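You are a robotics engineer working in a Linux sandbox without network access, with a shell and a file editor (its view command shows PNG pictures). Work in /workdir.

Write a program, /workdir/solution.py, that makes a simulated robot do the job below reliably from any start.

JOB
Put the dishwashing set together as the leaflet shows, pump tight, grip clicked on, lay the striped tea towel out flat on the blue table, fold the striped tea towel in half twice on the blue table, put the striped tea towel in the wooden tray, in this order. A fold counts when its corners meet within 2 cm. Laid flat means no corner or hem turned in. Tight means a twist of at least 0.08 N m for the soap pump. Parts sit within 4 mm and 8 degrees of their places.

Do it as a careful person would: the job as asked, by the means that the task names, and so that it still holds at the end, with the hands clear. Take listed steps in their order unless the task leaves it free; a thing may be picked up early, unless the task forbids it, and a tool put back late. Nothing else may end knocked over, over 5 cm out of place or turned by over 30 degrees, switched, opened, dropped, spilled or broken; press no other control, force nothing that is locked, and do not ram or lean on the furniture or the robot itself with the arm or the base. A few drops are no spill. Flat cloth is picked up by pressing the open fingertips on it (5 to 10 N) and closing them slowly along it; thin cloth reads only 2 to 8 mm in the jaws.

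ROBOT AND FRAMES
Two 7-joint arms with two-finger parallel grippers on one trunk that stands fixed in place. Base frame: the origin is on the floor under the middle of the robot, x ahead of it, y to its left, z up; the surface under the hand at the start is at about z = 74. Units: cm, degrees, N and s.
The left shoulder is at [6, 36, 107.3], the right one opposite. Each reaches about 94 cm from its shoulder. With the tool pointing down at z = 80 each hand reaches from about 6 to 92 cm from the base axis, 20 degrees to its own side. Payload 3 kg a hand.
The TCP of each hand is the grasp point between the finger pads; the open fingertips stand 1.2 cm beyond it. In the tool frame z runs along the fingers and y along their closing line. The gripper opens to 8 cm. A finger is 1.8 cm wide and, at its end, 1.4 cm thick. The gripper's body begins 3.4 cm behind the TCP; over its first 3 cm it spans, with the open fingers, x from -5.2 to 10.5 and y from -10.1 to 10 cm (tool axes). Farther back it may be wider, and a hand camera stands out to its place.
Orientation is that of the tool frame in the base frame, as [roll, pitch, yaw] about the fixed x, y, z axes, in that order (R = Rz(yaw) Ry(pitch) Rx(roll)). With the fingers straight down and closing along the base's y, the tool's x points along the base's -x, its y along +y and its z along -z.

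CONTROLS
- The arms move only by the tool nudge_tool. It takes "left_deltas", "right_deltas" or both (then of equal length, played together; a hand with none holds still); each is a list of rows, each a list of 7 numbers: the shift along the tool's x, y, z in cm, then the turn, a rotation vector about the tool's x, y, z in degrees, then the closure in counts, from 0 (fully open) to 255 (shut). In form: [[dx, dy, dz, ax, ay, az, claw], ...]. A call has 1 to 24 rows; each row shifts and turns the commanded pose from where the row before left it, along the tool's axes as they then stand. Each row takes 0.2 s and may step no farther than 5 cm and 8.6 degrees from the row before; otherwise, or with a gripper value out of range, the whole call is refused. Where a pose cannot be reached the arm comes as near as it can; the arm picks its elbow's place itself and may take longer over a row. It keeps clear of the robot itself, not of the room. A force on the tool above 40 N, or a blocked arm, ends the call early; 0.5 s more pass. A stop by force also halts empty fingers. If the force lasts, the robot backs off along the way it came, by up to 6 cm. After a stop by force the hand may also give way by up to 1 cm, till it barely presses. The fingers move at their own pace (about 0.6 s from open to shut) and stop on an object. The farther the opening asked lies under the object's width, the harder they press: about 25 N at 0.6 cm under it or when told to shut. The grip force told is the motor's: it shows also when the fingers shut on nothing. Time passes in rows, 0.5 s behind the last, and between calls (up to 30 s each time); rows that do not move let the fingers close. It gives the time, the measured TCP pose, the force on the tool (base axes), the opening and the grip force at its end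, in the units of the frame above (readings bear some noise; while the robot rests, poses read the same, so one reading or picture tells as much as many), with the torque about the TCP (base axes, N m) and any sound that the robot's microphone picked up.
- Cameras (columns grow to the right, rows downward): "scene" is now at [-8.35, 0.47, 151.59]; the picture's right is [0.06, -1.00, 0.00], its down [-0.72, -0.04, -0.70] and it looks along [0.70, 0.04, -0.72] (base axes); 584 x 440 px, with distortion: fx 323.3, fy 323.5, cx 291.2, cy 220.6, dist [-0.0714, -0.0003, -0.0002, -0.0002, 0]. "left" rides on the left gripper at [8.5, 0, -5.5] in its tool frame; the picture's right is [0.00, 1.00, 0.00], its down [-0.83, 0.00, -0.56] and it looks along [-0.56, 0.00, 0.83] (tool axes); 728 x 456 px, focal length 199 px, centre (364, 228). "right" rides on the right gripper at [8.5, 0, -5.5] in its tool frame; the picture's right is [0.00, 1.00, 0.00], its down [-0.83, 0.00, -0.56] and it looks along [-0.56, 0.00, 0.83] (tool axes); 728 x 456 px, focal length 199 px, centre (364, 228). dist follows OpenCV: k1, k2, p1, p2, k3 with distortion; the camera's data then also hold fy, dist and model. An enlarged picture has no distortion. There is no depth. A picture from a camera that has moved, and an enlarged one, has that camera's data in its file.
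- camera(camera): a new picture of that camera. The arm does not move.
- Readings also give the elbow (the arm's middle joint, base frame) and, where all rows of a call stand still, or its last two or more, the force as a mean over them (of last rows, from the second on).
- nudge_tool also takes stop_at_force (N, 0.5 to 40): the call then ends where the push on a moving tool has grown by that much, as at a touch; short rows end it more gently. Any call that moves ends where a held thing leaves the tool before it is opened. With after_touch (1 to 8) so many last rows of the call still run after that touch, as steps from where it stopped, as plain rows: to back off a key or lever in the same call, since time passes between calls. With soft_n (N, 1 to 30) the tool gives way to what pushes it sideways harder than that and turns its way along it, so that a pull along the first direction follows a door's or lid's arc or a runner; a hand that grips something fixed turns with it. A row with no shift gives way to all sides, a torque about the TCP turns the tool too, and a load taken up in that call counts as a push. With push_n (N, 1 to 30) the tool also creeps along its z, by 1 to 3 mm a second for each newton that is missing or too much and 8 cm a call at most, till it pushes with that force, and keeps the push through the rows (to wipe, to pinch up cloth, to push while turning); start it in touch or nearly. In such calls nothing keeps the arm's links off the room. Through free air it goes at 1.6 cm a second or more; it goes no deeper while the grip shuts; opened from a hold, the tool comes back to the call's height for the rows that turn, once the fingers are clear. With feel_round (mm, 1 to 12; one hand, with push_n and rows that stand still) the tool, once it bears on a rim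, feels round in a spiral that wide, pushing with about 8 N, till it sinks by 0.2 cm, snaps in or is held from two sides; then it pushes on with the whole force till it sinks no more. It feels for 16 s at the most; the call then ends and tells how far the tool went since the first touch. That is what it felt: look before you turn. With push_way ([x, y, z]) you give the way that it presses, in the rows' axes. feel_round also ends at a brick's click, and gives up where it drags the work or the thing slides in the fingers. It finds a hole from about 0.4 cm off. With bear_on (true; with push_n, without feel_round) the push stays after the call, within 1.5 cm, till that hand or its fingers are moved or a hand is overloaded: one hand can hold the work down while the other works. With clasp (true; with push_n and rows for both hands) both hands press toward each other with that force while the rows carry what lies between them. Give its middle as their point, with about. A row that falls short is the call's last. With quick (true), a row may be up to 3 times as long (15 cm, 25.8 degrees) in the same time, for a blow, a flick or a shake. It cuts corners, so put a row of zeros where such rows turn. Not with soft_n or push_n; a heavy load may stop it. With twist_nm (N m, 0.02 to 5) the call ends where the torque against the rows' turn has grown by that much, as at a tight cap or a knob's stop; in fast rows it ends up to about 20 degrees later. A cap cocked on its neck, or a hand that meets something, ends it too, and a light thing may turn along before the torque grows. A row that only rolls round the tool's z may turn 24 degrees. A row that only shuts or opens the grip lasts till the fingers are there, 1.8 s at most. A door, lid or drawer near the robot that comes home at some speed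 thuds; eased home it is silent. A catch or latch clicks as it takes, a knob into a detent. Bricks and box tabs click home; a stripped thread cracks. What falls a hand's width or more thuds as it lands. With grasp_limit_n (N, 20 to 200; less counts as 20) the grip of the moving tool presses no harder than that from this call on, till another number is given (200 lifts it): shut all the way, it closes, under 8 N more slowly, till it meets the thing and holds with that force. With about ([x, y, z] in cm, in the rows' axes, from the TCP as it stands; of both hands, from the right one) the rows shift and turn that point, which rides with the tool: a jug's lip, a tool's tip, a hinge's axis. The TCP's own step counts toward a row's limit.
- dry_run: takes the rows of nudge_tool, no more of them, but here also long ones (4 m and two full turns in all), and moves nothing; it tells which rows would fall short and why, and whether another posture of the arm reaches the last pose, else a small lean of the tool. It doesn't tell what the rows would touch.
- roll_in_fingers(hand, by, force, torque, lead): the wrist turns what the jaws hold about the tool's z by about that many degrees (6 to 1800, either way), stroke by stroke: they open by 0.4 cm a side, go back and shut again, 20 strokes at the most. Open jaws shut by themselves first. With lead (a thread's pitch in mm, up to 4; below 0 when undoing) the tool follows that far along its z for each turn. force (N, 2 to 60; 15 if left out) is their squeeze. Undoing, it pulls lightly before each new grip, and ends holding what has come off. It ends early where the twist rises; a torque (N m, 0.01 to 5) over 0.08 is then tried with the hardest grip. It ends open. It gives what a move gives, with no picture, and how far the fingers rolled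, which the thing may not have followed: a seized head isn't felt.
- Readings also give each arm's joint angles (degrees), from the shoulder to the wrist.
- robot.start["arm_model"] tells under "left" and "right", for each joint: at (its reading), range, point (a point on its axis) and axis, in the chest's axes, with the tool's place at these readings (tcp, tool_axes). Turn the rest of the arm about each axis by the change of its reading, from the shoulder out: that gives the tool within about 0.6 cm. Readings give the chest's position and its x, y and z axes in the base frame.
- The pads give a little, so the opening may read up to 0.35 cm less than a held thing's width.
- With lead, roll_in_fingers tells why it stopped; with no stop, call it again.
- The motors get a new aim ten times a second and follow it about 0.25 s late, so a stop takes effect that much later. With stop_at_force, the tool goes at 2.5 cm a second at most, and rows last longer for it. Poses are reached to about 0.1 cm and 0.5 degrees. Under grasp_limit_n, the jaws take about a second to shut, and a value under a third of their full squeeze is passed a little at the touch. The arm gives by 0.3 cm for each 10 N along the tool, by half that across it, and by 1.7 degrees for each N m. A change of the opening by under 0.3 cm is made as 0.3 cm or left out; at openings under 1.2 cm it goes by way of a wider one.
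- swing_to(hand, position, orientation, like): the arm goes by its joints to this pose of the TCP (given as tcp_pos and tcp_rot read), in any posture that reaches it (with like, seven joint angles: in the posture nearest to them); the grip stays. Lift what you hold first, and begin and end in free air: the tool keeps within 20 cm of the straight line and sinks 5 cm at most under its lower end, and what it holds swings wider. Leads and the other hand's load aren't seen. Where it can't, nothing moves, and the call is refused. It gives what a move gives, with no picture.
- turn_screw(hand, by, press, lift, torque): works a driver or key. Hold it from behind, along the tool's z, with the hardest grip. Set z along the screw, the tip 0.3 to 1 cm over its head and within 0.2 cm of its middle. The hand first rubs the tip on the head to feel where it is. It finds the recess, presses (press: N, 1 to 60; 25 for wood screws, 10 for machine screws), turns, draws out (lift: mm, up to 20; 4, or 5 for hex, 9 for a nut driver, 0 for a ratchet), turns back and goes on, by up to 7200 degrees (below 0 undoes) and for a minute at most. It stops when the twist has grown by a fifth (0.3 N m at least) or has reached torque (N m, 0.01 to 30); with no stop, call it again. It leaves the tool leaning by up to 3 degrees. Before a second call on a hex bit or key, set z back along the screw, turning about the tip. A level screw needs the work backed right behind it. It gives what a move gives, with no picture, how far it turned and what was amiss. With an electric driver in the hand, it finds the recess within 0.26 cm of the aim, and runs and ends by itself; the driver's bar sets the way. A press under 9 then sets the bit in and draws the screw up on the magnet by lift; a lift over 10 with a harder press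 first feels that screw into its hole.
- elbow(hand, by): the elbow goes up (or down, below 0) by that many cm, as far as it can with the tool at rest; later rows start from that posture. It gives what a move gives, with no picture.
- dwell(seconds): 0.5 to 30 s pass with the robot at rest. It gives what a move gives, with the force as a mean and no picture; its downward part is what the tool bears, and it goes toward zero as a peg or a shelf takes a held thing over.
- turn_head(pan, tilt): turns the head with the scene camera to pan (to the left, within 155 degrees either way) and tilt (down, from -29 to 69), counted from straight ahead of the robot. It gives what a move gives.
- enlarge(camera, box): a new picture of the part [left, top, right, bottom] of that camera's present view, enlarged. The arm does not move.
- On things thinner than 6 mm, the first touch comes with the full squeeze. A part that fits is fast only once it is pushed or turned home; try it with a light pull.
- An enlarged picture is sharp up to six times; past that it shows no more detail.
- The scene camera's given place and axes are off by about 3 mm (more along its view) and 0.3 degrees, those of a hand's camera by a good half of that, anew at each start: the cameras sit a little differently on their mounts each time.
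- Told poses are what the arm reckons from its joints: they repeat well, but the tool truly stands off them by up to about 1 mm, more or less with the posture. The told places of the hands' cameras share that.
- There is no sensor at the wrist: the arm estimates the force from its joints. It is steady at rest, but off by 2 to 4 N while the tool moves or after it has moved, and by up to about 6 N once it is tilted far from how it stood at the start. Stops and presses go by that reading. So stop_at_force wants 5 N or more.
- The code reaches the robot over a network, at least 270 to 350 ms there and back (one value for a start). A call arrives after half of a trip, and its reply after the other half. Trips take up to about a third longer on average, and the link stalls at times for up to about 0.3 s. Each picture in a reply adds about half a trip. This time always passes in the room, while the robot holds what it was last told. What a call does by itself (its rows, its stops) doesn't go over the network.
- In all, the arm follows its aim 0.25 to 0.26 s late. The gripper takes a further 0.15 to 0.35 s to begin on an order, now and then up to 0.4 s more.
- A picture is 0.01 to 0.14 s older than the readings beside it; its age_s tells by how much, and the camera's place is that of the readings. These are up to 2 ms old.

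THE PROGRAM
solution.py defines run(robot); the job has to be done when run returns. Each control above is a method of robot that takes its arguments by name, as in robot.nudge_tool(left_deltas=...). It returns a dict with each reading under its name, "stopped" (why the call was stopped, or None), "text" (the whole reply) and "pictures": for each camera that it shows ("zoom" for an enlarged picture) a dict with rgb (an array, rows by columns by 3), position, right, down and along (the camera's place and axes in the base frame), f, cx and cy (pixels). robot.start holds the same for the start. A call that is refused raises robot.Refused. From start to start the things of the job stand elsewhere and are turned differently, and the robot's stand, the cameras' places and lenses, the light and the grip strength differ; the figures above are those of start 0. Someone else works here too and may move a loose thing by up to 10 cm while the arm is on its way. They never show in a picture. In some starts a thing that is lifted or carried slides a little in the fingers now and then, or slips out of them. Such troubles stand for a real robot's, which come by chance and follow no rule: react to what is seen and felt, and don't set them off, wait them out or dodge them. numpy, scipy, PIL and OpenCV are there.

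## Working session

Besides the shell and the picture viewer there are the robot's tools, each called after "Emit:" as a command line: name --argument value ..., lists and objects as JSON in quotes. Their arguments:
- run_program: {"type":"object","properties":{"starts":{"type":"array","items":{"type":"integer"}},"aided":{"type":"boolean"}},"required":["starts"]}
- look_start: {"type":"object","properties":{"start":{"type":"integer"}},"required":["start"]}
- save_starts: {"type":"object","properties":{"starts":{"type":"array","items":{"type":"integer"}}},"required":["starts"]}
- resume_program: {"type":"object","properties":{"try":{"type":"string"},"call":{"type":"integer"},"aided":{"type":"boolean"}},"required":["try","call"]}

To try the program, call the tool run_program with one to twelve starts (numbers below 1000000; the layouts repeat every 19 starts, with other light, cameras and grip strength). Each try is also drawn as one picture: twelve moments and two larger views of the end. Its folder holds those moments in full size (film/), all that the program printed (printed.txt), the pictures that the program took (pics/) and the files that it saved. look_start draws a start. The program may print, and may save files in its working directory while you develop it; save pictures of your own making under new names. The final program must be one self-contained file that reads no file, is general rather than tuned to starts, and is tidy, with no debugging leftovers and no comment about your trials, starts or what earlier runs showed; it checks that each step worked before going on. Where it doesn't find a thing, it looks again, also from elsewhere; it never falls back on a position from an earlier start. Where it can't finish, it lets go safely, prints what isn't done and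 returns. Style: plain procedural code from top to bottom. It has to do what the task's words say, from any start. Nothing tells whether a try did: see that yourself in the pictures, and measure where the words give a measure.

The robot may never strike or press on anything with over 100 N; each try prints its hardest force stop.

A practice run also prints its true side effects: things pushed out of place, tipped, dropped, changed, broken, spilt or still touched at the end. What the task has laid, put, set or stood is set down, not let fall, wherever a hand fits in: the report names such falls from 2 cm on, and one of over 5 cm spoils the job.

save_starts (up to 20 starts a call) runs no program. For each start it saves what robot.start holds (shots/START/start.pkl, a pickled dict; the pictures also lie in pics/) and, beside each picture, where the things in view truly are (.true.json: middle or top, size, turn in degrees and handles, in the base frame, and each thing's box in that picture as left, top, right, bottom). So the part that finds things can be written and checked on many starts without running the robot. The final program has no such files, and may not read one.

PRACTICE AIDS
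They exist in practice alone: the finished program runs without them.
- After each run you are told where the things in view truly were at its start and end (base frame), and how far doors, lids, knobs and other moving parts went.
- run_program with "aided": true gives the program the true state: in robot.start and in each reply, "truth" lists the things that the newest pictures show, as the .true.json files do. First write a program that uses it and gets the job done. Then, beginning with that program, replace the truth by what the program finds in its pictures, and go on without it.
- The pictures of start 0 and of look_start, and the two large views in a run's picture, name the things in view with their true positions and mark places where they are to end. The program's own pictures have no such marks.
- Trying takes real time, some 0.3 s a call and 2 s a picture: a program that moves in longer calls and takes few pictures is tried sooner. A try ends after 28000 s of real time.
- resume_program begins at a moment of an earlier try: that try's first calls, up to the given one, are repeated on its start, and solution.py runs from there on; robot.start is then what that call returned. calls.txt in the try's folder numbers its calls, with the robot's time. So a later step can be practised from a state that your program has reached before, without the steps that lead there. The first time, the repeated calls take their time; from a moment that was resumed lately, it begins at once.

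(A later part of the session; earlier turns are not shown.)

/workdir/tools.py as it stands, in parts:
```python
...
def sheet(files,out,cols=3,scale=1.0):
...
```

Emit:
run_program --starts '[1,2,3,4,5,9,14,15,17,18]' --aided true

```text
start 1: the program ran to its end; ended at 25 s after 15 calls; force stops 0; side effects: none; picture: runs/008_start1/film.png
truly, at the start (base frame, cm): stoneware organizer middle [67.2, 25.8, 75.5], turned -100.0 degrees; drain insert middle [55.0, 14.7, 76.3], turned 22.0 degrees; scouring pad middle [51.8, 48.2, 76.5], turned 82.0 degrees; scouring pad middle [37.7, 17.4, 76.5], turned 99.0 degrees; amber soap bottle middle [63.6, 2.2, 79.1], turned 140.0 degrees; brush cup middle [44.5, -2.9, 75.4], turned 171.0 degrees; dish soap cake middle [53.5, 3.5, 74.6], turned -10.0 degrees; pot brush head middle [44.2, 7.5, 76.3], turned 13.0 degrees; soap pump middle [63.9, 43.1, 76.2], turned -26.0 degrees; pot brush grip middle [44.2, 21.7, 75.8], turned -38.0 degrees; striped tea towel middle [59.4, -14.2, 76.2], its own corners [[62.3, -16.7, 74.9], [74.3, -15.9, 76.1], [62.3, -9.5, 77.8], [43.2, -16.9, 74.1]], 20% lying open; blue table top [64.9, -5.0, 74.0], turned -90.0 degrees; tray top [55.0, -42.0, 74.5], turned -90.0 degrees; pump stand middle [55.4, 37.0, 78.2], turned -100.0 degrees; wooden tray middle [55.0, -42.0, 75.1], turned -90.0 degrees; leaflet middle [84.9, 21.9, 87.3], turned -89.0 degrees
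truly, at the end (base frame, cm): stoneware organizer middle [67.2, 25.8, 75.5], turned -100.0 degrees; drain insert middle [55.0, 14.7, 76.3], turned 22.0 degrees; scouring pad middle [51.8, 48.2, 76.5], turned 82.0 degrees; scouring pad middle [37.7, 17.4, 76.5], turned 99.0 degrees; amber soap bottle middle [63.6, 2.2, 79.1], turned 140.0 degrees; brush cup middle [44.5, -2.9, 75.4], turned 171.0 degrees; dish soap cake middle [53.5, 3.5, 74.6], turned -10.0 degrees; pot brush head middle [44.2, 7.5, 76.3], turned 13.0 degrees; soap pump middle [63.9, 43.1, 76.2], turned -26.0 degrees; pot brush grip middle [44.2, 21.7, 75.8], turned -38.0 degrees; striped tea towel middle [59.4, -14.2, 76.2], its own corners [[62.3, -16.7, 74.9], [74.3, -15.9, 76.1], [62.3, -9.5, 77.8], [43.2, -16.9, 74.1]], 20% lying open; blue table top [64.9, -5.0, 74.0], turned -90.0 degrees; tray top [55.0, -42.0, 74.5], turned -90.0 degrees; leaflet middle [84.9, 21.9, 87.3], turned -89.0 degrees; pump stand middle [55.4, 37.0, 78.2], turned -100.0 degrees

start 2: the program ran to its end; ended at 25 s after 15 calls; force stops 0; side effects: none; picture: runs/008_start2/film.png
truly, at the start (base frame, cm): stoneware organizer middle [71.3, 22.2, 75.5], turned -100.0 degrees; drain insert middle [56.0, 12.5, 76.3], turned 54.0 degrees; scouring pad middle [44.9, 31.0, 76.5], turned 121.0 degrees; scouring pad middle [50.7, 25.5, 76.5], turned 86.0 degrees; amber soap bottle middle [59.6, 0.3, 79.1], turned -158.0 degrees; brush cup middle [57.9, 24.8, 75.4], turned 114.0 degrees; dish soap cake middle [67.6, -0.1, 74.6], turned 73.0 degrees; pot brush head middle [45.4, 13.6, 76.3], turned 118.0 degrees; soap pump middle [43.0, 43.6, 76.2], turned 127.0 degrees; pot brush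 grip middle [49.9, 4.2, 75.8], turned 2.0 degrees; striped tea towel middle [67.2, -18.9, 76.6], its own corners [[68.8, -17.4, 74.6], [80.2, -15.6, 76.6], [68.4, -12.4, 76.0], [52.2, -23.0, 74.4]], 17% lying open; blue table top [69.9, -5.0, 74.0], turned -90.0 degrees; tray top [60.0, -42.0, 74.5], turned -90.0 degrees; pump stand middle [57.5, 34.0, 78.2], turned -90.0 degrees; leaflet middle [89.1, 27.2, 87.3], turned -89.0 degrees; wooden tray middle [60.0, -42.0, 75.1], turned -90.0 degrees
truly, at the end (base frame, cm): stoneware organizer middle [71.3, 22.2, 75.5], turned -100.0 degrees; drain insert middle [56.0, 12.5, 76.3], turned 54.0 degrees; scouring pad middle [44.9, 31.0, 76.5], turned 121.0 degrees; scouring pad middle [50.7, 25.5, 76.5], turned 86.0 degrees; amber soap bottle middle [59.6, 0.3, 79.1], turned -158.0 degrees; brush cup middle [57.9, 24.8, 75.4], turned 114.0 degrees; dish soap cake middle [67.6, -0.1, 74.6], turned 73.0 degrees; pot brush head middle [45.4, 13.6, 76.3], turned 118.0 degrees; soap pump middle [43.0, 43.6, 76.2], turned 127.0 degrees; pot brush grip middle [49.9, 4.2, 75.8], turned 2.0 degrees; striped tea towel middle [67.2, -18.9, 76.6], its own corners [[68.8, -17.4, 74.6], [80.2, -15.6, 76.6], [68.4, -12.4, 76.0], [52.2, -23.0, 74.4]], 17% lying open; blue table top [69.9, -5.0, 74.0], turned -90.0 degrees; tray top [60.0, -42.0, 74.5], turned -90.0 degrees; leaflet middle [89.1, 27.2, 87.3], turned -89.0 degrees; pump stand middle [57.5, 34.0, 78.2], turned -90.0 degrees

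start 3: the program ran to its end; ended at 22 s after 15 calls; force stops 0; side effects: none; picture: runs/008_start3/film.png
truly, at the start (base frame, cm): stoneware organizer middle [77.5, 32.7, 75.5], turned 80.0 degrees; drain insert middle [73.9, -1.6, 76.3], turned 38.0 degrees; scouring pad middle [71.6, 16.2, 76.5], turned -5.0 degrees; scouring pad middle [61.1, 25.7, 76.5], turned 144.0 degrees; amber soap bottle middle [51.3, 37.5, 79.1], turned 23.0 degrees; brush cup middle [52.4, 26.6, 75.4], turned -131.0 degrees; dish soap cake middle [53.9, -8.7, 74.6], turned -96.0 degrees; pot brush head middle [55.9, 6.4, 76.3], turned 38.0 degrees; soap pump middle [64.8, 42.6, 76.2], turned 24.0 degrees; pot brush grip middle [67.2, 10.0, 75.8], turned 177.0 degrees; striped tea towel middle [63.5, -16.3, 76.3], its own corners [[66.7, -16.2, 74.4], [77.5, -11.3, 75.4], [61.4, -9.2, 77.4], [56.0, -26.3, 74.1]], 20% lying open; blue table top [74.9, -5.0, 74.0], turned -90.0 degrees; tray top [65.0, -42.0, 74.5], turned -90.0 degrees; pump stand middle [60.9, 37.1, 78.2], turned -98.0 degrees; wooden tray middle [65.0, -42.0, 75.1], turned -90.0 degrees
truly, at the end (base frame, cm): stoneware organizer middle [77.5, 32.7, 75.5], turned 80.0 degrees; drain insert middle [73.9, -1.6, 76.3], turned 38.0 degrees; scouring pad middle [71.6, 16.2, 76.5], turned -5.0 degrees; scouring pad middle [61.1, 25.7, 76.5], turned 144.0 degrees; amber soap bottle middle [51.3, 37.5, 79.1], turned 23.0 degrees; brush cup middle [52.4, 26.6, 75.4], turned -131.0 degrees; dish soap cake middle [53.9, -8.7, 74.6], turned -96.0 degrees; pot brush head middle [55.9, 6.4, 76.3], turned 38.0 degrees; soap pump middle [64.8, 42.6, 76.2], turned 24.0 degrees; pot brush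 grip middle [67.2, 10.0, 75.8], turned 177.0 degrees; striped tea towel middle [63.5, -16.3, 76.3], its own corners [[66.7, -16.2, 74.4], [77.5, -11.3, 75.4], [61.4, -9.2, 77.4], [56.0, -26.3, 74.1]], 20% lying open; blue table top [74.9, -5.0, 74.0], turned -90.0 degrees; tray top [65.0, -42.0, 74.5], turned -90.0 degrees; leaflet middle [94.7, 23.0, 87.3], turned -90.0 degrees; pump stand middle [60.9, 37.1, 78.2], turned -98.0 degrees
{'stopped': None, 'text': 'left hand would fall short: row 2 (row 2: the arm is stretched; short by 48.4 cm and 0.0 degrees; no clear posture reaches the last pose from here)'} ['stopped', 'text', 'left hand would fall short', 'truth', 'pictures']

start 4: the program ran to its end; ended at 23 s after 15 calls; force stops 0; side effects: none; picture: runs/008_start4/film.png
truly, at the start (base frame, cm): stoneware organizer middle [73.0, 41.1, 75.5], turned -92.0 degrees; drain insert middle [61.0, 30.7, 76.3], turned -87.0 degrees; scouring pad middle [50.8, 60.4, 76.5], turned 88.0 degrees; scouring pad middle [47.0, 33.0, 76.5], turned -153.0 degrees; amber soap bottle middle [62.7, 42.2, 79.1], turned 67.0 degrees; brush cup middle [52.2, 25.5, 75.4], turned -6.0 degrees; dish soap cake middle [73.2, 22.6, 74.6], turned -83.0 degrees; pot brush head middle [56.5, 15.4, 76.3], turned -155.0 degrees; soap pump middle [63.2, 55.7, 76.2], turned 96.0 degrees; pot brush grip middle [62.8, 21.9, 75.8], turned -13.0 degrees; striped tea towel middle [61.0, 1.3, 76.7], its own corners [[62.8, 0.4, 75.8], [73.2, 4.6, 75.5], [57.4, 6.9, 78.6], [57.2, -7.7, 74.9]], 16% lying open; blue table top [69.9, 10.0, 74.0], turned -90.0 degrees; tray top [60.0, -27.0, 74.5], turned -90.0 degrees; pump stand middle [59.7, 50.4, 78.2], turned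 -92.0 degrees; wooden tray middle [60.0, -27.0, 75.1], turned -90.0 degrees
truly, at the end (base frame, cm): stoneware organizer middle [73.0, 41.1, 75.5], turned -92.0 degrees; drain insert middle [61.0, 30.7, 76.3], turned -87.0 degrees; scouring pad middle [50.8, 60.4, 76.5], turned 88.0 degrees; scouring pad middle [47.0, 33.0, 76.5], turned -153.0 degrees; amber soap bottle middle [62.7, 42.2, 79.1], turned 67.0 degrees; brush cup middle [52.2, 25.5, 75.4], turned -6.0 degrees; dish soap cake middle [73.2, 22.6, 74.6], turned -83.0 degrees; pot brush head middle [56.5, 15.4, 76.3], turned -155.0 degrees; soap pump middle [63.2, 55.7, 76.2], turned 96.0 degrees; pot brush grip middle [62.8, 21.9, 75.8], turned -13.0 degrees; striped tea towel middle [61.0, 1.3, 76.7], its own corners [[62.8, 0.4, 75.8], [73.2, 4.6, 75.5], [57.4, 6.9, 78.6], [57.2, -7.7, 74.9]], 16% lying open; blue table top [69.9, 10.0, 74.0], turned -90.0 degrees; tray top [60.0, -27.0, 74.5], turned -90.0 degrees; leaflet middle [88.7, 39.2, 87.3], turned -90.0 degrees; pump stand middle [59.7, 50.4, 78.2], turned -92.0 degrees

start 5: the program ran to its end; ended at 24 s after 15 calls; force stops 0; side effects: none; picture: runs/008_start5/film.png
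truly, at the start (base frame, cm): stoneware organizer middle [61.5, 32.1, 75.5], turned -76.0 degrees; drain insert middle [60.1, 5.3, 76.3], turned 55.0 degrees; scouring pad middle [52.7, 47.8, 76.5], turned -7.0 degrees; scouring pad middle [36.2, 34.3, 76.5], turned 120.0 degrees; amber soap bottle middle [47.6, 30.0, 79.1], turned -81.0 degrees; brush cup middle [45.3, 54.6, 75.4], turned -76.0 degrees; dish soap cake middle [49.4, 11.0, 74.6], turned 120.0 degrees; pot brush head middle [39.0, 2.0, 76.3], turned 55.0 degrees; soap pump middle [46.2, 39.8, 81.5], turned -89.0 degrees; pot brush grip middle [50.8, 20.6, 75.8], turned -172.0 degrees; striped tea towel middle [56.4, -10.0, 76.6], its own corners [[58.9, -8.7, 74.4], [70.2, -6.3, 75.8], [55.7, -4.3, 76.8], [48.8, -19.1, 74.1]], 17% lying open; blue table top [59.9, 0.0, 74.0], turned -90.0 degrees; tray top [50.0, -37.0, 74.5], turned -90.0 degrees; pump stand middle [47.1, 39.8, 78.2], turned -89.0 degrees; leaflet middle [80.2, 28.7, 87.3], turned -90.0 degrees
truly, at the end (base frame, cm): stoneware organizer middle [61.5, 32.1, 75.5], turned -76.0 degrees; drain insert middle [60.1, 5.3, 76.3], turned 55.0 degrees; scouring pad middle [52.7, 47.8, 76.5], turned -7.0 degrees; scouring pad middle [36.2, 34.3, 76.5], turned 120.0 degrees; amber soap bottle middle [47.6, 30.0, 79.1], turned -81.0 degrees; brush cup middle [45.3, 54.6, 75.4], turned -76.0 degrees; dish soap cake middle [49.4, 11.0, 74.6], turned 120.0 degrees; pot brush head middle [39.0, 2.0, 76.3], turned 55.0 degrees; soap pump middle [46.2, 39.8, 81.5], turned -89.0 degrees; pot brush grip middle [50.8, 20.6, 75.8], turned -172.0 degrees; striped tea towel middle [56.4, -10.0, 76.6], its own corners [[58.9, -8.7, 74.4], [70.2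, -6.3, 75.8], [55.7, -4.3, 76.8], [48.8, -19.1, 74.1]], 17% lying open; blue table top [59.9, 0.0, 74.0], turned -90.0 degrees; tray top [50.0, -37.0, 74.5], turned -90.0 degrees; leaflet middle [80.2, 28.7, 87.3], turned -90.0 degrees; pump stand middle [47.1, 39.8, 78.2], turned -89.0 degrees

start 9: the program ran to its end; ended at 24 s after 15 calls; force stops 0; side effects: none; picture: runs/008_start9/film.png
truly, at the start (base frame, cm): stoneware organizer middle [73.2, 5.4, 75.5], turned 90.0 degrees; drain insert middle [55.5, -3.5, 76.3], turned 98.0 degrees; scouring pad middle [46.8, -0.1, 76.5], turned 52.0 degrees; scouring pad middle [49.2, 26.5, 76.5], turned 113.0 degrees; amber soap bottle middle [61.2, 27.1, 79.1], turned -173.0 degrees; brush cup middle [47.5, -10.1, 75.4], turned 0.0 degrees; dish soap cake middle [64.5, -8.8, 74.6], turned 12.0 degrees; pot brush head middle [46.7, -26.1, 76.3], turned 62.0 degrees; soap pump middle [61.6, 11.7, 76.2], turned 125.0 degrees; pot brush grip middle [57.9, -13.9, 75.8], turned 149.0 degrees; striped tea towel middle [61.1, -33.9, 76.4], its own corners [[64.0, -33.2, 75.1], [76.3, -34.0, 75.5], [61.8, -26.8, 76.9], [48.6, -40.7, 74.1]], 20% lying open; blue table top [69.9, -25.0, 74.0], turned -90.0 degrees; tray top [60.0, -62.0, 74.5], turned -90.0 degrees; pump stand middle [57.1, 14.0, 78.2], turned -103.0 degrees
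truly, at the end (base frame, cm): stoneware organizer middle [73.2, 5.4, 75.5], turned 90.0 degrees; drain insert middle [55.5, -3.5, 76.3], turned 98.0 degrees; scouring pad middle [46.8, -0.1, 76.5], turned 52.0 degrees; scouring pad middle [49.2, 26.5, 76.5], turned 113.0 degrees; amber soap bottle middle [61.2, 27.1, 79.1], turned -173.0 degrees; brush cup middle [47.5, -10.1, 75.4], turned 0.0 degrees; dish soap cake middle [64.5, -8.8, 74.6], turned 12.0 degrees; pot brush head middle [46.7, -26.1, 76.3], turned 62.0 degrees; soap pump middle [61.6, 11.7, 76.2], turned 125.0 degrees; pot brush grip middle [57.9, -13.9, 75.8], turned 149.0 degrees; striped tea towel middle [61.1, -33.9, 76.4], its own corners [[64.0, -33.2, 75.1], [76.3, -34.0, 75.5], [61.8, -26.8, 76.9], [48.6, -40.7, 74.1]], 20% lying open; blue table top [69.9, -25.0, 74.0], turned -90.0 degrees; tray top [60.0, -62.0, 74.5], turned -90.0 degrees; leaflet middle [89.7, 3.0, 87.3], turned -90.0 degrees; pump stand middle [57.1, 14.0, 78.2], turned -103.0 degrees

start 14: the program ran to its end; ended at 23 s after 15 calls; force stops 0; side effects: none; picture: runs/008_start14/film.png
truly, at the start (base frame, cm): stoneware organizer middle [56.1, 29.3, 75.5], turned -90.0 degrees; drain insert middle [45.8, 24.2, 76.3], turned -170.0 degrees; scouring pad middle [36.7, 44.7, 76.5], turned -20.0 degrees; scouring pad middle [28.7, 37.6, 76.5], turned 82.0 degrees; amber soap bottle middle [42.7, 34.2, 79.1], turned -108.0 degrees; brush cup middle [32.9, 21.5, 75.4], turned -67.0 degrees; dish soap cake middle [53.9, 11.6, 74.6], turned -135.0 degrees; pot brush head middle [35.9, 5.1, 76.3], turned 169.0 degrees; soap pump middle [50.8, 52.6, 76.5], turned 174.0 degrees; pot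 brush grip middle [35.8, 38.2, 75.8], turned -178.0 degrees; striped tea towel middle [48.9, -5.9, 76.4], its own corners [[52.1, -7.8, 74.1], [61.3, -0.6, 76.2], [48.1, -2.8, 80.3], [37.9, -16.8, 74.1]], 18% lying open; blue table top [54.9, 5.0, 74.0], turned -90.0 degrees; tray top [45.0, -32.0, 74.5], turned -90.0 degrees; pump stand middle [51.1, 47.4, 78.2], turned -61.0 degrees; leaflet middle [72.8, 25.4, 87.3], turned -93.0 degrees; wooden tray middle [45.0, -32.0, 75.1], turned -90.0 degrees
truly, at the end (base frame, cm): stoneware organizer middle [56.1, 29.3, 75.5], turned -90.0 degrees; drain insert middle [45.8, 24.2, 76.3], turned -170.0 degrees; scouring pad middle [36.7, 44.7, 76.5], turned -20.0 degrees; scouring pad middle [28.7, 37.6, 76.5], turned 82.0 degrees; amber soap bottle middle [42.7, 34.2, 79.1], turned -108.0 degrees; brush cup middle [32.9, 21.5, 75.4], turned -67.0 degrees; dish soap cake middle [53.9, 11.6, 74.6], turned -135.0 degrees; pot brush head middle [35.9, 5.1, 76.3], turned 169.0 degrees; soap pump middle [50.8, 52.6, 76.5], turned 174.0 degrees; pot brush grip middle [35.8, 38.2, 75.8], turned -178.0 degrees; striped tea towel middle [48.9, -5.9, 76.4], its own corners [[52.1, -7.8, 74.1], [61.3, -0.6, 76.2], [48.1, -2.8, 80.3], [37.9, -16.8, 74.1]], 18% lying open; blue table top [54.9, 5.0, 74.0], turned -90.0 degrees; tray top [45.0, -32.0, 74.5], turned -90.0 degrees; leaflet middle [72.8, 25.4, 87.3], turned -93.0 degrees; pump stand middle [51.1, 47.4, 78.2], turned -61.0 degrees

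start 15: the program ran to its end; ended at 25 s after 15 calls; force stops 0; side effects: none; picture: runs/008_start15/film.png
truly, at the start (base frame, cm): stoneware organizer middle [67.5, 33.5, 75.5], turned -96.0 degrees; drain insert middle [43.7, 37.1, 76.3], turned 177.0 degrees; scouring pad middle [42.6, 43.6, 76.5], turned 3.0 degrees; scouring pad middle [47.6, 6.7, 76.5], turned -93.0 degrees; amber soap bottle middle [69.5, 3.9, 79.1], turned -62.0 degrees; brush cup middle [48.1, 19.1, 75.4], turned -27.0 degrees; dish soap cake middle [64.9, 11.9, 74.6], turned 83.0 degrees; pot brush head middle [40.5, 11.7, 76.3], turned -6.0 degrees; soap pump middle [56.8, 46.8, 76.2], turned 25.0 degrees; pot brush grip middle [49.9, 29.9, 75.8], turned 3.0 degrees; striped tea towel middle [55.6, -11.1, 76.5], its own corners [[59.8, -13.2, 74.1], [66.1, -4.3, 74.7], [54.6, -3.0, 75.3], [48.7, -18.8, 74.2]], 20% lying open; blue table top [64.9, 0.0, 74.0], turned -90.0 degrees; tray top [55.0, -37.0, 74.5], turned -90.0 degrees; pump stand middle [54.3, 41.0, 78.2], turned -69.0 degrees; leaflet middle [84.7, 28.0, 87.3], turned -90.0 degrees; wooden tray middle [55.0, -37.0, 75.1], turned -90.0 degrees
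truly, at the end (base frame, cm): stoneware organizer middle [67.5, 33.5, 75.5], turned -96.0 degrees; drain insert middle [43.7, 37.1, 76.3], turned 177.0 degrees; scouring pad middle [42.6, 43.6, 76.5], turned 3.0 degrees; scouring pad middle [47.6, 6.7, 76.5], turned -93.0 degrees; amber soap bottle middle [69.5, 3.9, 79.1], turned -62.0 degrees; brush cup middle [48.1, 19.1, 75.4], turned -27.0 degrees; dish soap cake middle [64.9, 11.9, 74.6], turned 83.0 degrees; pot brush head middle [40.5, 11.7, 76.3], turned -6.0 degrees; soap pump middle [56.8, 46.8, 76.2], turned 25.0 degrees; pot brush grip middle [49.9, 29.9, 75.8], turned 3.0 degrees; striped tea towel middle [55.6, -11.1, 76.5], its own corners [[59.8, -13.2, 74.1], [66.1, -4.3, 74.7], [54.6, -3.0, 75.3], [48.7, -18.8, 74.2]], 20% lying open; blue table top [64.9, 0.0, 74.0], turned -90.0 degrees; tray top [55.0, -37.0, 74.5], turned -90.0 degrees; leaflet middle [84.7, 28.0, 87.3], turned -90.0 degrees; pump stand middle [54.3, 41.0, 78.2], turned -69.0 degrees

start 17: the program ran to its end; ended at 23 s after 15 calls; force stops 0; side effects: none; picture: runs/008_start17/film.png
truly, at the start (base frame, cm): stoneware organizer middle [57.6, 33.3, 75.5], turned -98.0 degrees; drain insert middle [49.2, 13.5, 76.3], turned 77.0 degrees; scouring pad middle [38.2, 11.5, 76.5], turned 115.0 degrees; scouring pad middle [33.7, 26.5, 76.5], turned 155.0 degrees; amber soap bottle middle [45.9, 24.8, 79.1], turned -103.0 degrees; brush cup middle [28.3, 17.5, 75.4], turned 65.0 degrees; dish soap cake middle [38.2, -0.8, 74.6], turned -77.0 degrees; pot brush head middle [59.8, 14.9, 76.3], turned 82.0 degrees; soap pump middle [47.3, 40.7, 76.3], turned 126.0 degrees; pot brush grip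 middle [37.0, 19.3, 75.8], turned -72.0 degrees; striped tea towel middle [55.8, -10.2, 76.4], its own corners [[59.5, -12.6, 74.1], [69.9, -7.2, 75.4], [59.7, -3.7, 77.6], [46.7, -16.6, 77.6]], 19% lying open; blue table top [54.9, 0.0, 74.0], turned -90.0 degrees; tray top [45.0, -37.0, 74.5], turned -90.0 degrees; pump stand middle [42.4, 39.1, 78.2], turned -89.0 degrees; wooden tray middle [45.0, -37.0, 75.1], turned -90.0 degrees; leaflet middle [74.9, 31.0, 87.3], turned -90.0 degrees
truly, at the end (base frame, cm): stoneware organizer middle [57.6, 33.3, 75.5], turned -98.0 degrees; drain insert middle [49.2, 13.5, 76.3], turned 77.0 degrees; scouring pad middle [38.2, 11.5, 76.5], turned 115.0 degrees; scouring pad middle [33.7, 26.5, 76.5], turned 155.0 degrees; amber soap bottle middle [45.9, 24.8, 79.1], turned -103.0 degrees; brush cup middle [28.3, 17.5, 75.4], turned 65.0 degrees; dish soap cake middle [38.2, -0.8, 74.6], turned -77.0 degrees; pot brush head middle [59.8, 14.9, 76.3], turned 82.0 degrees; soap pump middle [47.3, 40.7, 76.3], turned 126.0 degrees; pot brush grip middle [37.0, 19.3, 75.8], turned -72.0 degrees; striped tea towel middle [55.8, -10.2, 76.4], its own corners [[59.5, -12.6, 74.1], [69.9, -7.2, 75.4], [59.7, -3.7, 77.6], [46.7, -16.6, 77.6]], 19% lying open; blue table top [54.9, 0.0, 74.0], turned -90.0 degrees; tray top [45.0, -37.0, 74.5], turned -90.0 degrees; leaflet middle [74.9, 31.0, 87.3], turned -90.0 degrees; pump stand middle [42.4, 39.1, 78.2], turned -89.0 degrees

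start 18: the program ran to its end; ended at 24 s after 15 calls; force stops 0; side effects: none; picture: runs/008_start18/film.png
truly, at the start (base frame, cm): stoneware organizer middle [71.6, 26.5, 75.5], turned -102.0 degrees; drain insert middle [58.0, 20.5, 76.3], turned -15.0 degrees; scouring pad middle [64.9, 45.8, 76.5], turned -130.0 degrees; scouring pad middle [47.2, 13.4, 76.5], turned -122.0 degrees; amber soap bottle middle [70.8, -2.8, 79.1], turned 87.0 degrees; brush cup middle [47.3, -3.6, 75.4], turned 3.0 degrees; dish soap cake middle [54.3, 8.9, 74.6], turned -20.0 degrees; pot brush head middle [47.1, 21.9, 76.3], turned -96.0 degrees; soap pump middle [51.2, 6.6, 76.2], turned 33.0 degrees; pot brush grip middle [61.5, -1.3, 75.8], turned 40.0 degrees; striped tea towel middle [68.0, -15.7, 76.7], its own corners [[69.4, -14.0, 74.3], [78.9, -8.5, 76.7], [66.7, -10.9, 79.8], [62.1, -27.8, 74.1]], 16% lying open; blue table top [69.9, -5.0, 74.0], turned -90.0 degrees; tray top [60.0, -42.0, 74.5], turned -90.0 degrees; pump stand middle [57.5, 34.0, 78.2], turned -90.0 degrees; wooden tray middle [60.0, -42.0, 75.1], turned -90.0 degrees
truly, at the end (base frame, cm): stoneware organizer middle [71.6, 26.5, 75.5], turned -102.0 degrees; drain insert middle [58.0, 20.5, 76.3], turned -15.0 degrees; scouring pad middle [64.9, 45.8, 76.5], turned -130.0 degrees; scouring pad middle [47.2, 13.4, 76.5], turned -122.0 degrees; amber soap bottle middle [70.8, -2.8, 79.1], turned 87.0 degrees; brush cup middle [47.3, -3.6, 75.4], turned 3.0 degrees; dish soap cake middle [54.3, 8.9, 74.6], turned -20.0 degrees; pot brush head middle [47.1, 21.9, 76.3], turned -96.0 degrees; soap pump middle [51.2, 6.6, 76.2], turned 33.0 degrees; pot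 brush grip middle [61.5, -1.3, 75.8], turned 40.0 degrees; striped tea towel middle [68.0, -15.7, 76.7], its own corners [[69.4, -14.0, 74.3], [78.9, -8.5, 76.7], [66.7, -10.9, 79.8], [62.1, -27.8, 74.1]], 16% lying open; blue table top [69.9, -5.0, 74.0], turned -90.0 degrees; tray top [60.0, -42.0, 74.5], turned -90.0 degrees; leaflet middle [89.7, 23.0, 87.3], turned -90.0 degrees; pump stand middle [57.5, 34.0, 78.2], turned -90.0 degrees
```

```bash
cd /workdir; rm -f v.png; python3 -c "
from tools import *
fs=[]
for s in (4,14,17):
    g=sorted(glob.glob(f'runs/008_start{s}/pics/*.png')); fs+=[g[4],g[6],g[9]]
sheet(fs,'v.png',3,.85)
"
```

```text
(no output)
```

View /workdir/v.png

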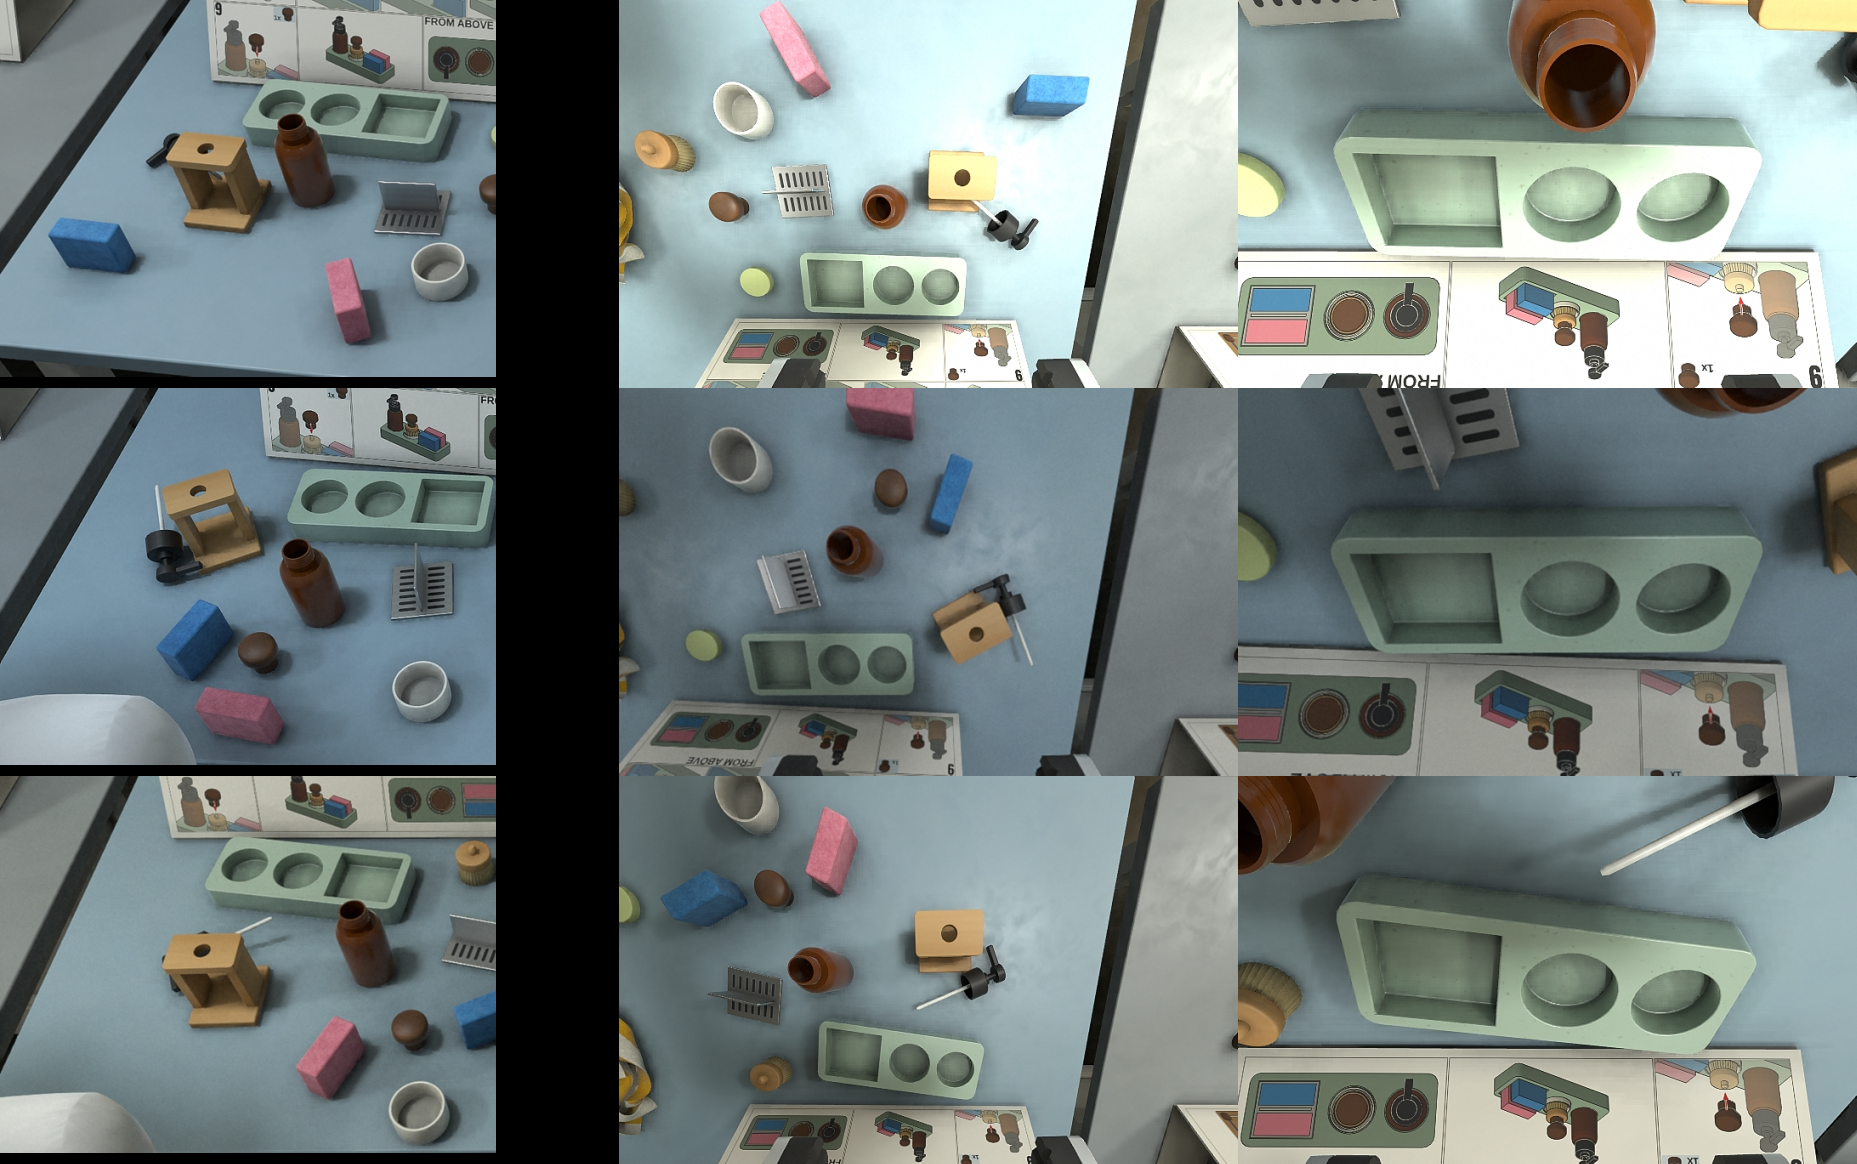

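```bash
cd /workdir && ls && cat tools.py && cat dev/lib0.py && cat dev/e4.py
```

```text
dev
pics
runs
shots
solution.py
start0
tools.py
v.png
import pickle, json, numpy as np, cv2, glob
def truth(s):
    out={}
    for c in ('scene','left','right'):
        seen={}
        for t in json.load(open(f'/workdir/shots/{s}/pics/000_{c}.true.json'))['things']:
            k=t['name']; 
            key=(k,tuple(t.get('centre',t.get('top'))))
            out[key]=t
    return list(out.values())
def sheet(files,out,cols=3,scale=1.0):
    ims=[cv2.imread(f) if isinstance(f,str) else f for f in files]
    ims=[cv2.resize(i,None,fx=scale,fy=scale,interpolation=cv2.INTER_AREA if scale<1 else cv2.INTER_CUBIC) for i in ims]
    h=max(i.shape[0] for i in ims); w=max(i.shape[1] for i in ims)
    rows=(len(ims)+cols-1)//cols
    S=np.zeros((rows*h,cols*w,3),np.uint8)
    for k,i in enumerate(ims):
        S[k//cols*h:k//cols*h+i.shape[0],k%cols*w:k%cols*w+i.shape[1]]=i
    cv2.imwrite(out,S)
def load(f):
    c={k:(np.array(v) if isinstance(v,list) else v) for k,v in json.load(open(f.replace('.png','.json'))).items()}
    c['rgb']=cv2.imread(f)[:,:,::-1].copy(); return c
def proj(c,P):
    d=np.asarray(P,float)-c['position']
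    z=d@c['along']; x=d@c['right']/z; y=d@c['down']/z
    if 'dist' in c:
        r2=x*x+y*y; s=1+c['dist'][0]*r2+c['dist'][1]*r2*r2; x=x*s; y=y*s
    return np.stack([c['cx']+c['f']*x,c['cy']+c.get('fy',c['f'])*y],-1)
def rect(c,o,a,b,ra,rb,s=40,grid=True,gain=1.0):
    A,B=np.meshgrid(np.arange(ra[0],ra[1],1/s),np.arange(rb[1],rb[0],-1/s))
    uv=proj(c,np.array(o)+A[...,None]*np.array(a)+B[...,None]*np.array(b)).astype(np.float32)
    im=cv2.remap(c['rgb'][:,:,::-1].copy(),uv[...,0],uv[...,1],cv2.INTER_CUBIC)
    im=(255*(im/255.)**(1/gain)).astype(np.uint8)
    if grid:
        ov=im.copy()
        for x in range(int(np.ceil(ra[0])),int(ra[1])+1):
            u=int(round((x-ra[0])*s)); cv2.line(ov,(u,0),(u,im.shape[0]),(0,255,255),1); cv2.putText(im,str(x),(u+2,12),0,.4,(0,255,255))
        for y in range(int(np.ceil(rb[0])),int(rb[1])+1):
            v=int(round((rb[1]-y)*s)); cv2.line(ov,(0,v),(im.shape[1],v),(0,255,255),1); cv2.putText(im,str(y),(2,v-2),0,.4,(0,255,255))
        im=cv2.addWeighted(im,.75,ov,.25,0)
    return im
import numpy as np, cv2, pickle, time
from scipy.spatial.transform import Rotation as Rot
robot=None; last=None; closure={'left':0,'right':0}
def rpy(a): return Rot.from_euler('xyz',a,degrees=True).as_matrix()
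def rv(a): return Rot.from_rotvec(np.asarray(a,float),degrees=True).as_matrix()
def down(yaw=0,tilt=0,side=0):
    return rv([0,0,yaw])@rpy([180,0,180])@rv([0,tilt,0])@rv([side,0,0])
def pose(h): return np.array(last[h+'_tcp_pos'],float),rpy(last[h+'_tcp_rot'])
def call(name,**k):
    global last
    r=getattr(robot,name)(**k)
    if 'left_tcp_pos' in r: last=r
    return r
def rows_to(p,R,q,S,c,n=None,step=4.5,turn=8):
    a=Rot.from_matrix(R.T@S).as_rotvec(degrees=True)
    n=n or max(1,int(np.ceil(max(np.linalg.norm(q-p)/step,np.linalg.norm(a)/turn))))
    out=[]
    for i in range(n):
        Ri=R@rv(a*i/n)
        out.append([*map(float,Ri.T@(q-p)/n),*map(float,a/n),int(c)])
    return out
def send(rows,**k):
    n=len(next(iter(rows.values())))
    for i in range(0,n,24):
        r=call('nudge_tool',**{h+'_deltas':v[i:i+24] for h,v in rows.items()},**k)
        if r['stopped']: print('STOPPED',r['stopped']); break
    return r
def move(h,q,S=None,c=None,step=4.5,turn=8,**k):
    p,R=pose(h)
    if c is not None: closure[h]=c
    return send({h:rows_to(p,R,np.array(q,float),R if S is None else S,closure[h],step=step,turn=turn)},**k)
def move2(goals,step=4.5,turn=8,**k):
    g={h:(*pose(h),np.array(q,float),pose(h)[1] if S is None else S) for h,(q,S) in goals.items()}
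    n=max(len(rows_to(*v,0,step=step,turn=turn)) for v in g.values())
    return send({h:rows_to(*v,closure[h],n=n) for h,v in g.items()},**k)
def grip(h,w,**k):
    closure[h]=int(round(np.clip(255*(1-w/8),0,255)))
    return send({h:[[0,0,0,0,0,0,closure[h]]]},**k)
def swing(h,q,S,**k):
    return call('swing_to',hand=h,position=[float(x) for x in q],orientation=[float(x) for x in Rot.from_matrix(S).as_euler('xyz',degrees=True)],**k)
def show(h,tag=''):
    print(tag,'t',last['t'],h,last[h+'_tcp_pos'],last[h+'_tcp_rot'],'F',last[h+'_contact_force'],'T',last[h+'_ft_torque'],'w',last[h+'_grip_width'],last[h+'_gripper_force'],'q',last[h+'_joint angles'],last['stopped'] or '',[l for l in last['text'].split('\n') if 'sound' in l or 'heard' in l])
def thing(name,r=None):
    return [t for t in (r or last)['truth'] if t['name']==name]
def snap(cam): return robot.camera(camera=cam)['pictures'][cam]
def zoom(cam,box): return robot.enlarge(camera=cam,box=[int(b) for b in box])['pictures']['zoom']
def camof(h):
    p,R=pose(h)
    return dict(position=p+R@[8.5,0,-5.5],right=R@[0,1,0],down=R@[-.827,0,-.562],along=R@[-.562,0,.827],f=198.9,cx=364,cy=228)
def proj(c,P):
    d=np.asarray(P,float)-c['position']
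    z=d@c['along']; x=d@c['right']/z; y=d@c['down']/z
    if 'dist' in c:
        r2=x*x+y*y; s=1+c['dist'][0]*r2+c['dist'][1]*r2*r2; x=x*s; y=y*s
    return np.stack([c['cx']+c['f']*x,c['cy']+c.get('fy',c['f'])*y],-1)
def zoom_at(cam,P,rad):
    c=camof(cam) if cam!='scene' else scene_cam
    W,H=(728,456) if cam!='scene' else (584,440)
    u,v=proj(c,P); z=(np.array(P)-c['position'])@c['along']
    hh=min(max(c['f']*rad/z,H/12),H/2); hw=hh*W/H
    u=np.clip(u,hw,W-hw); v=np.clip(v,hh,H-hh)
    return zoom(cam,[u-hw,v-hh,u+hw,v+hh])
def begin(r):
    global robot,last,scene_cam
    robot=r; last=r.start
    for h in closure: closure[h]=int(round(255*(1-last[h+'_grip_width']/8.01))) if last[h+'_gripper_force']<5 else 255
    if 'scene' in last.get('pictures',{}): scene_cam=last['pictures']['scene']
def run(r):
    global scene_cam
    begin(r)
    tb=thing('blue table')[0]['top']; xf=tb[0]-28.9; yl=tb[1]+59
    o=thing('stoneware organizer')[0]; oc=np.array(o['centre'])
    move2({'left':([30,62,112],down(0)),'right':([30,-58,112],down(0))})
    scene_cam=snap('scene')
    zoom_at('scene',[xf+20,yl-22,76],19); zoom_at('scene',[xf+20,yl-64,76],19)
    for d in (22,58):
        q=np.array([xf+27,yl-d,104]); 
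        s=q[:2]-[6,36]; 
        if np.linalg.norm(s)>70: q[:2]=[6,36]+s/np.linalg.norm(s)*70
        move('left',q,down(0,17)); zoom('left',[136,20,591,305])
    for yaw,tilt,z in ((-75,0,94),(0,-12,92),(75,0,94)):
        R=down(yaw,tilt); q=oc+[0,0,z-75.5]; q[:2]+=(R@[-1,0,0])[:2]*(2+tilt*.7)
        move('left',q,R); zoom_at('left',oc,11.5)
    d=robot.dry_run(left_deltas=[[0,0,0,0,0,30,0],[-60,0,0,0,0,0,0]])
    print({k:v for k,v in d.items() if k in('text','stopped')},list(d)) if tb[0]>74 else 0
```

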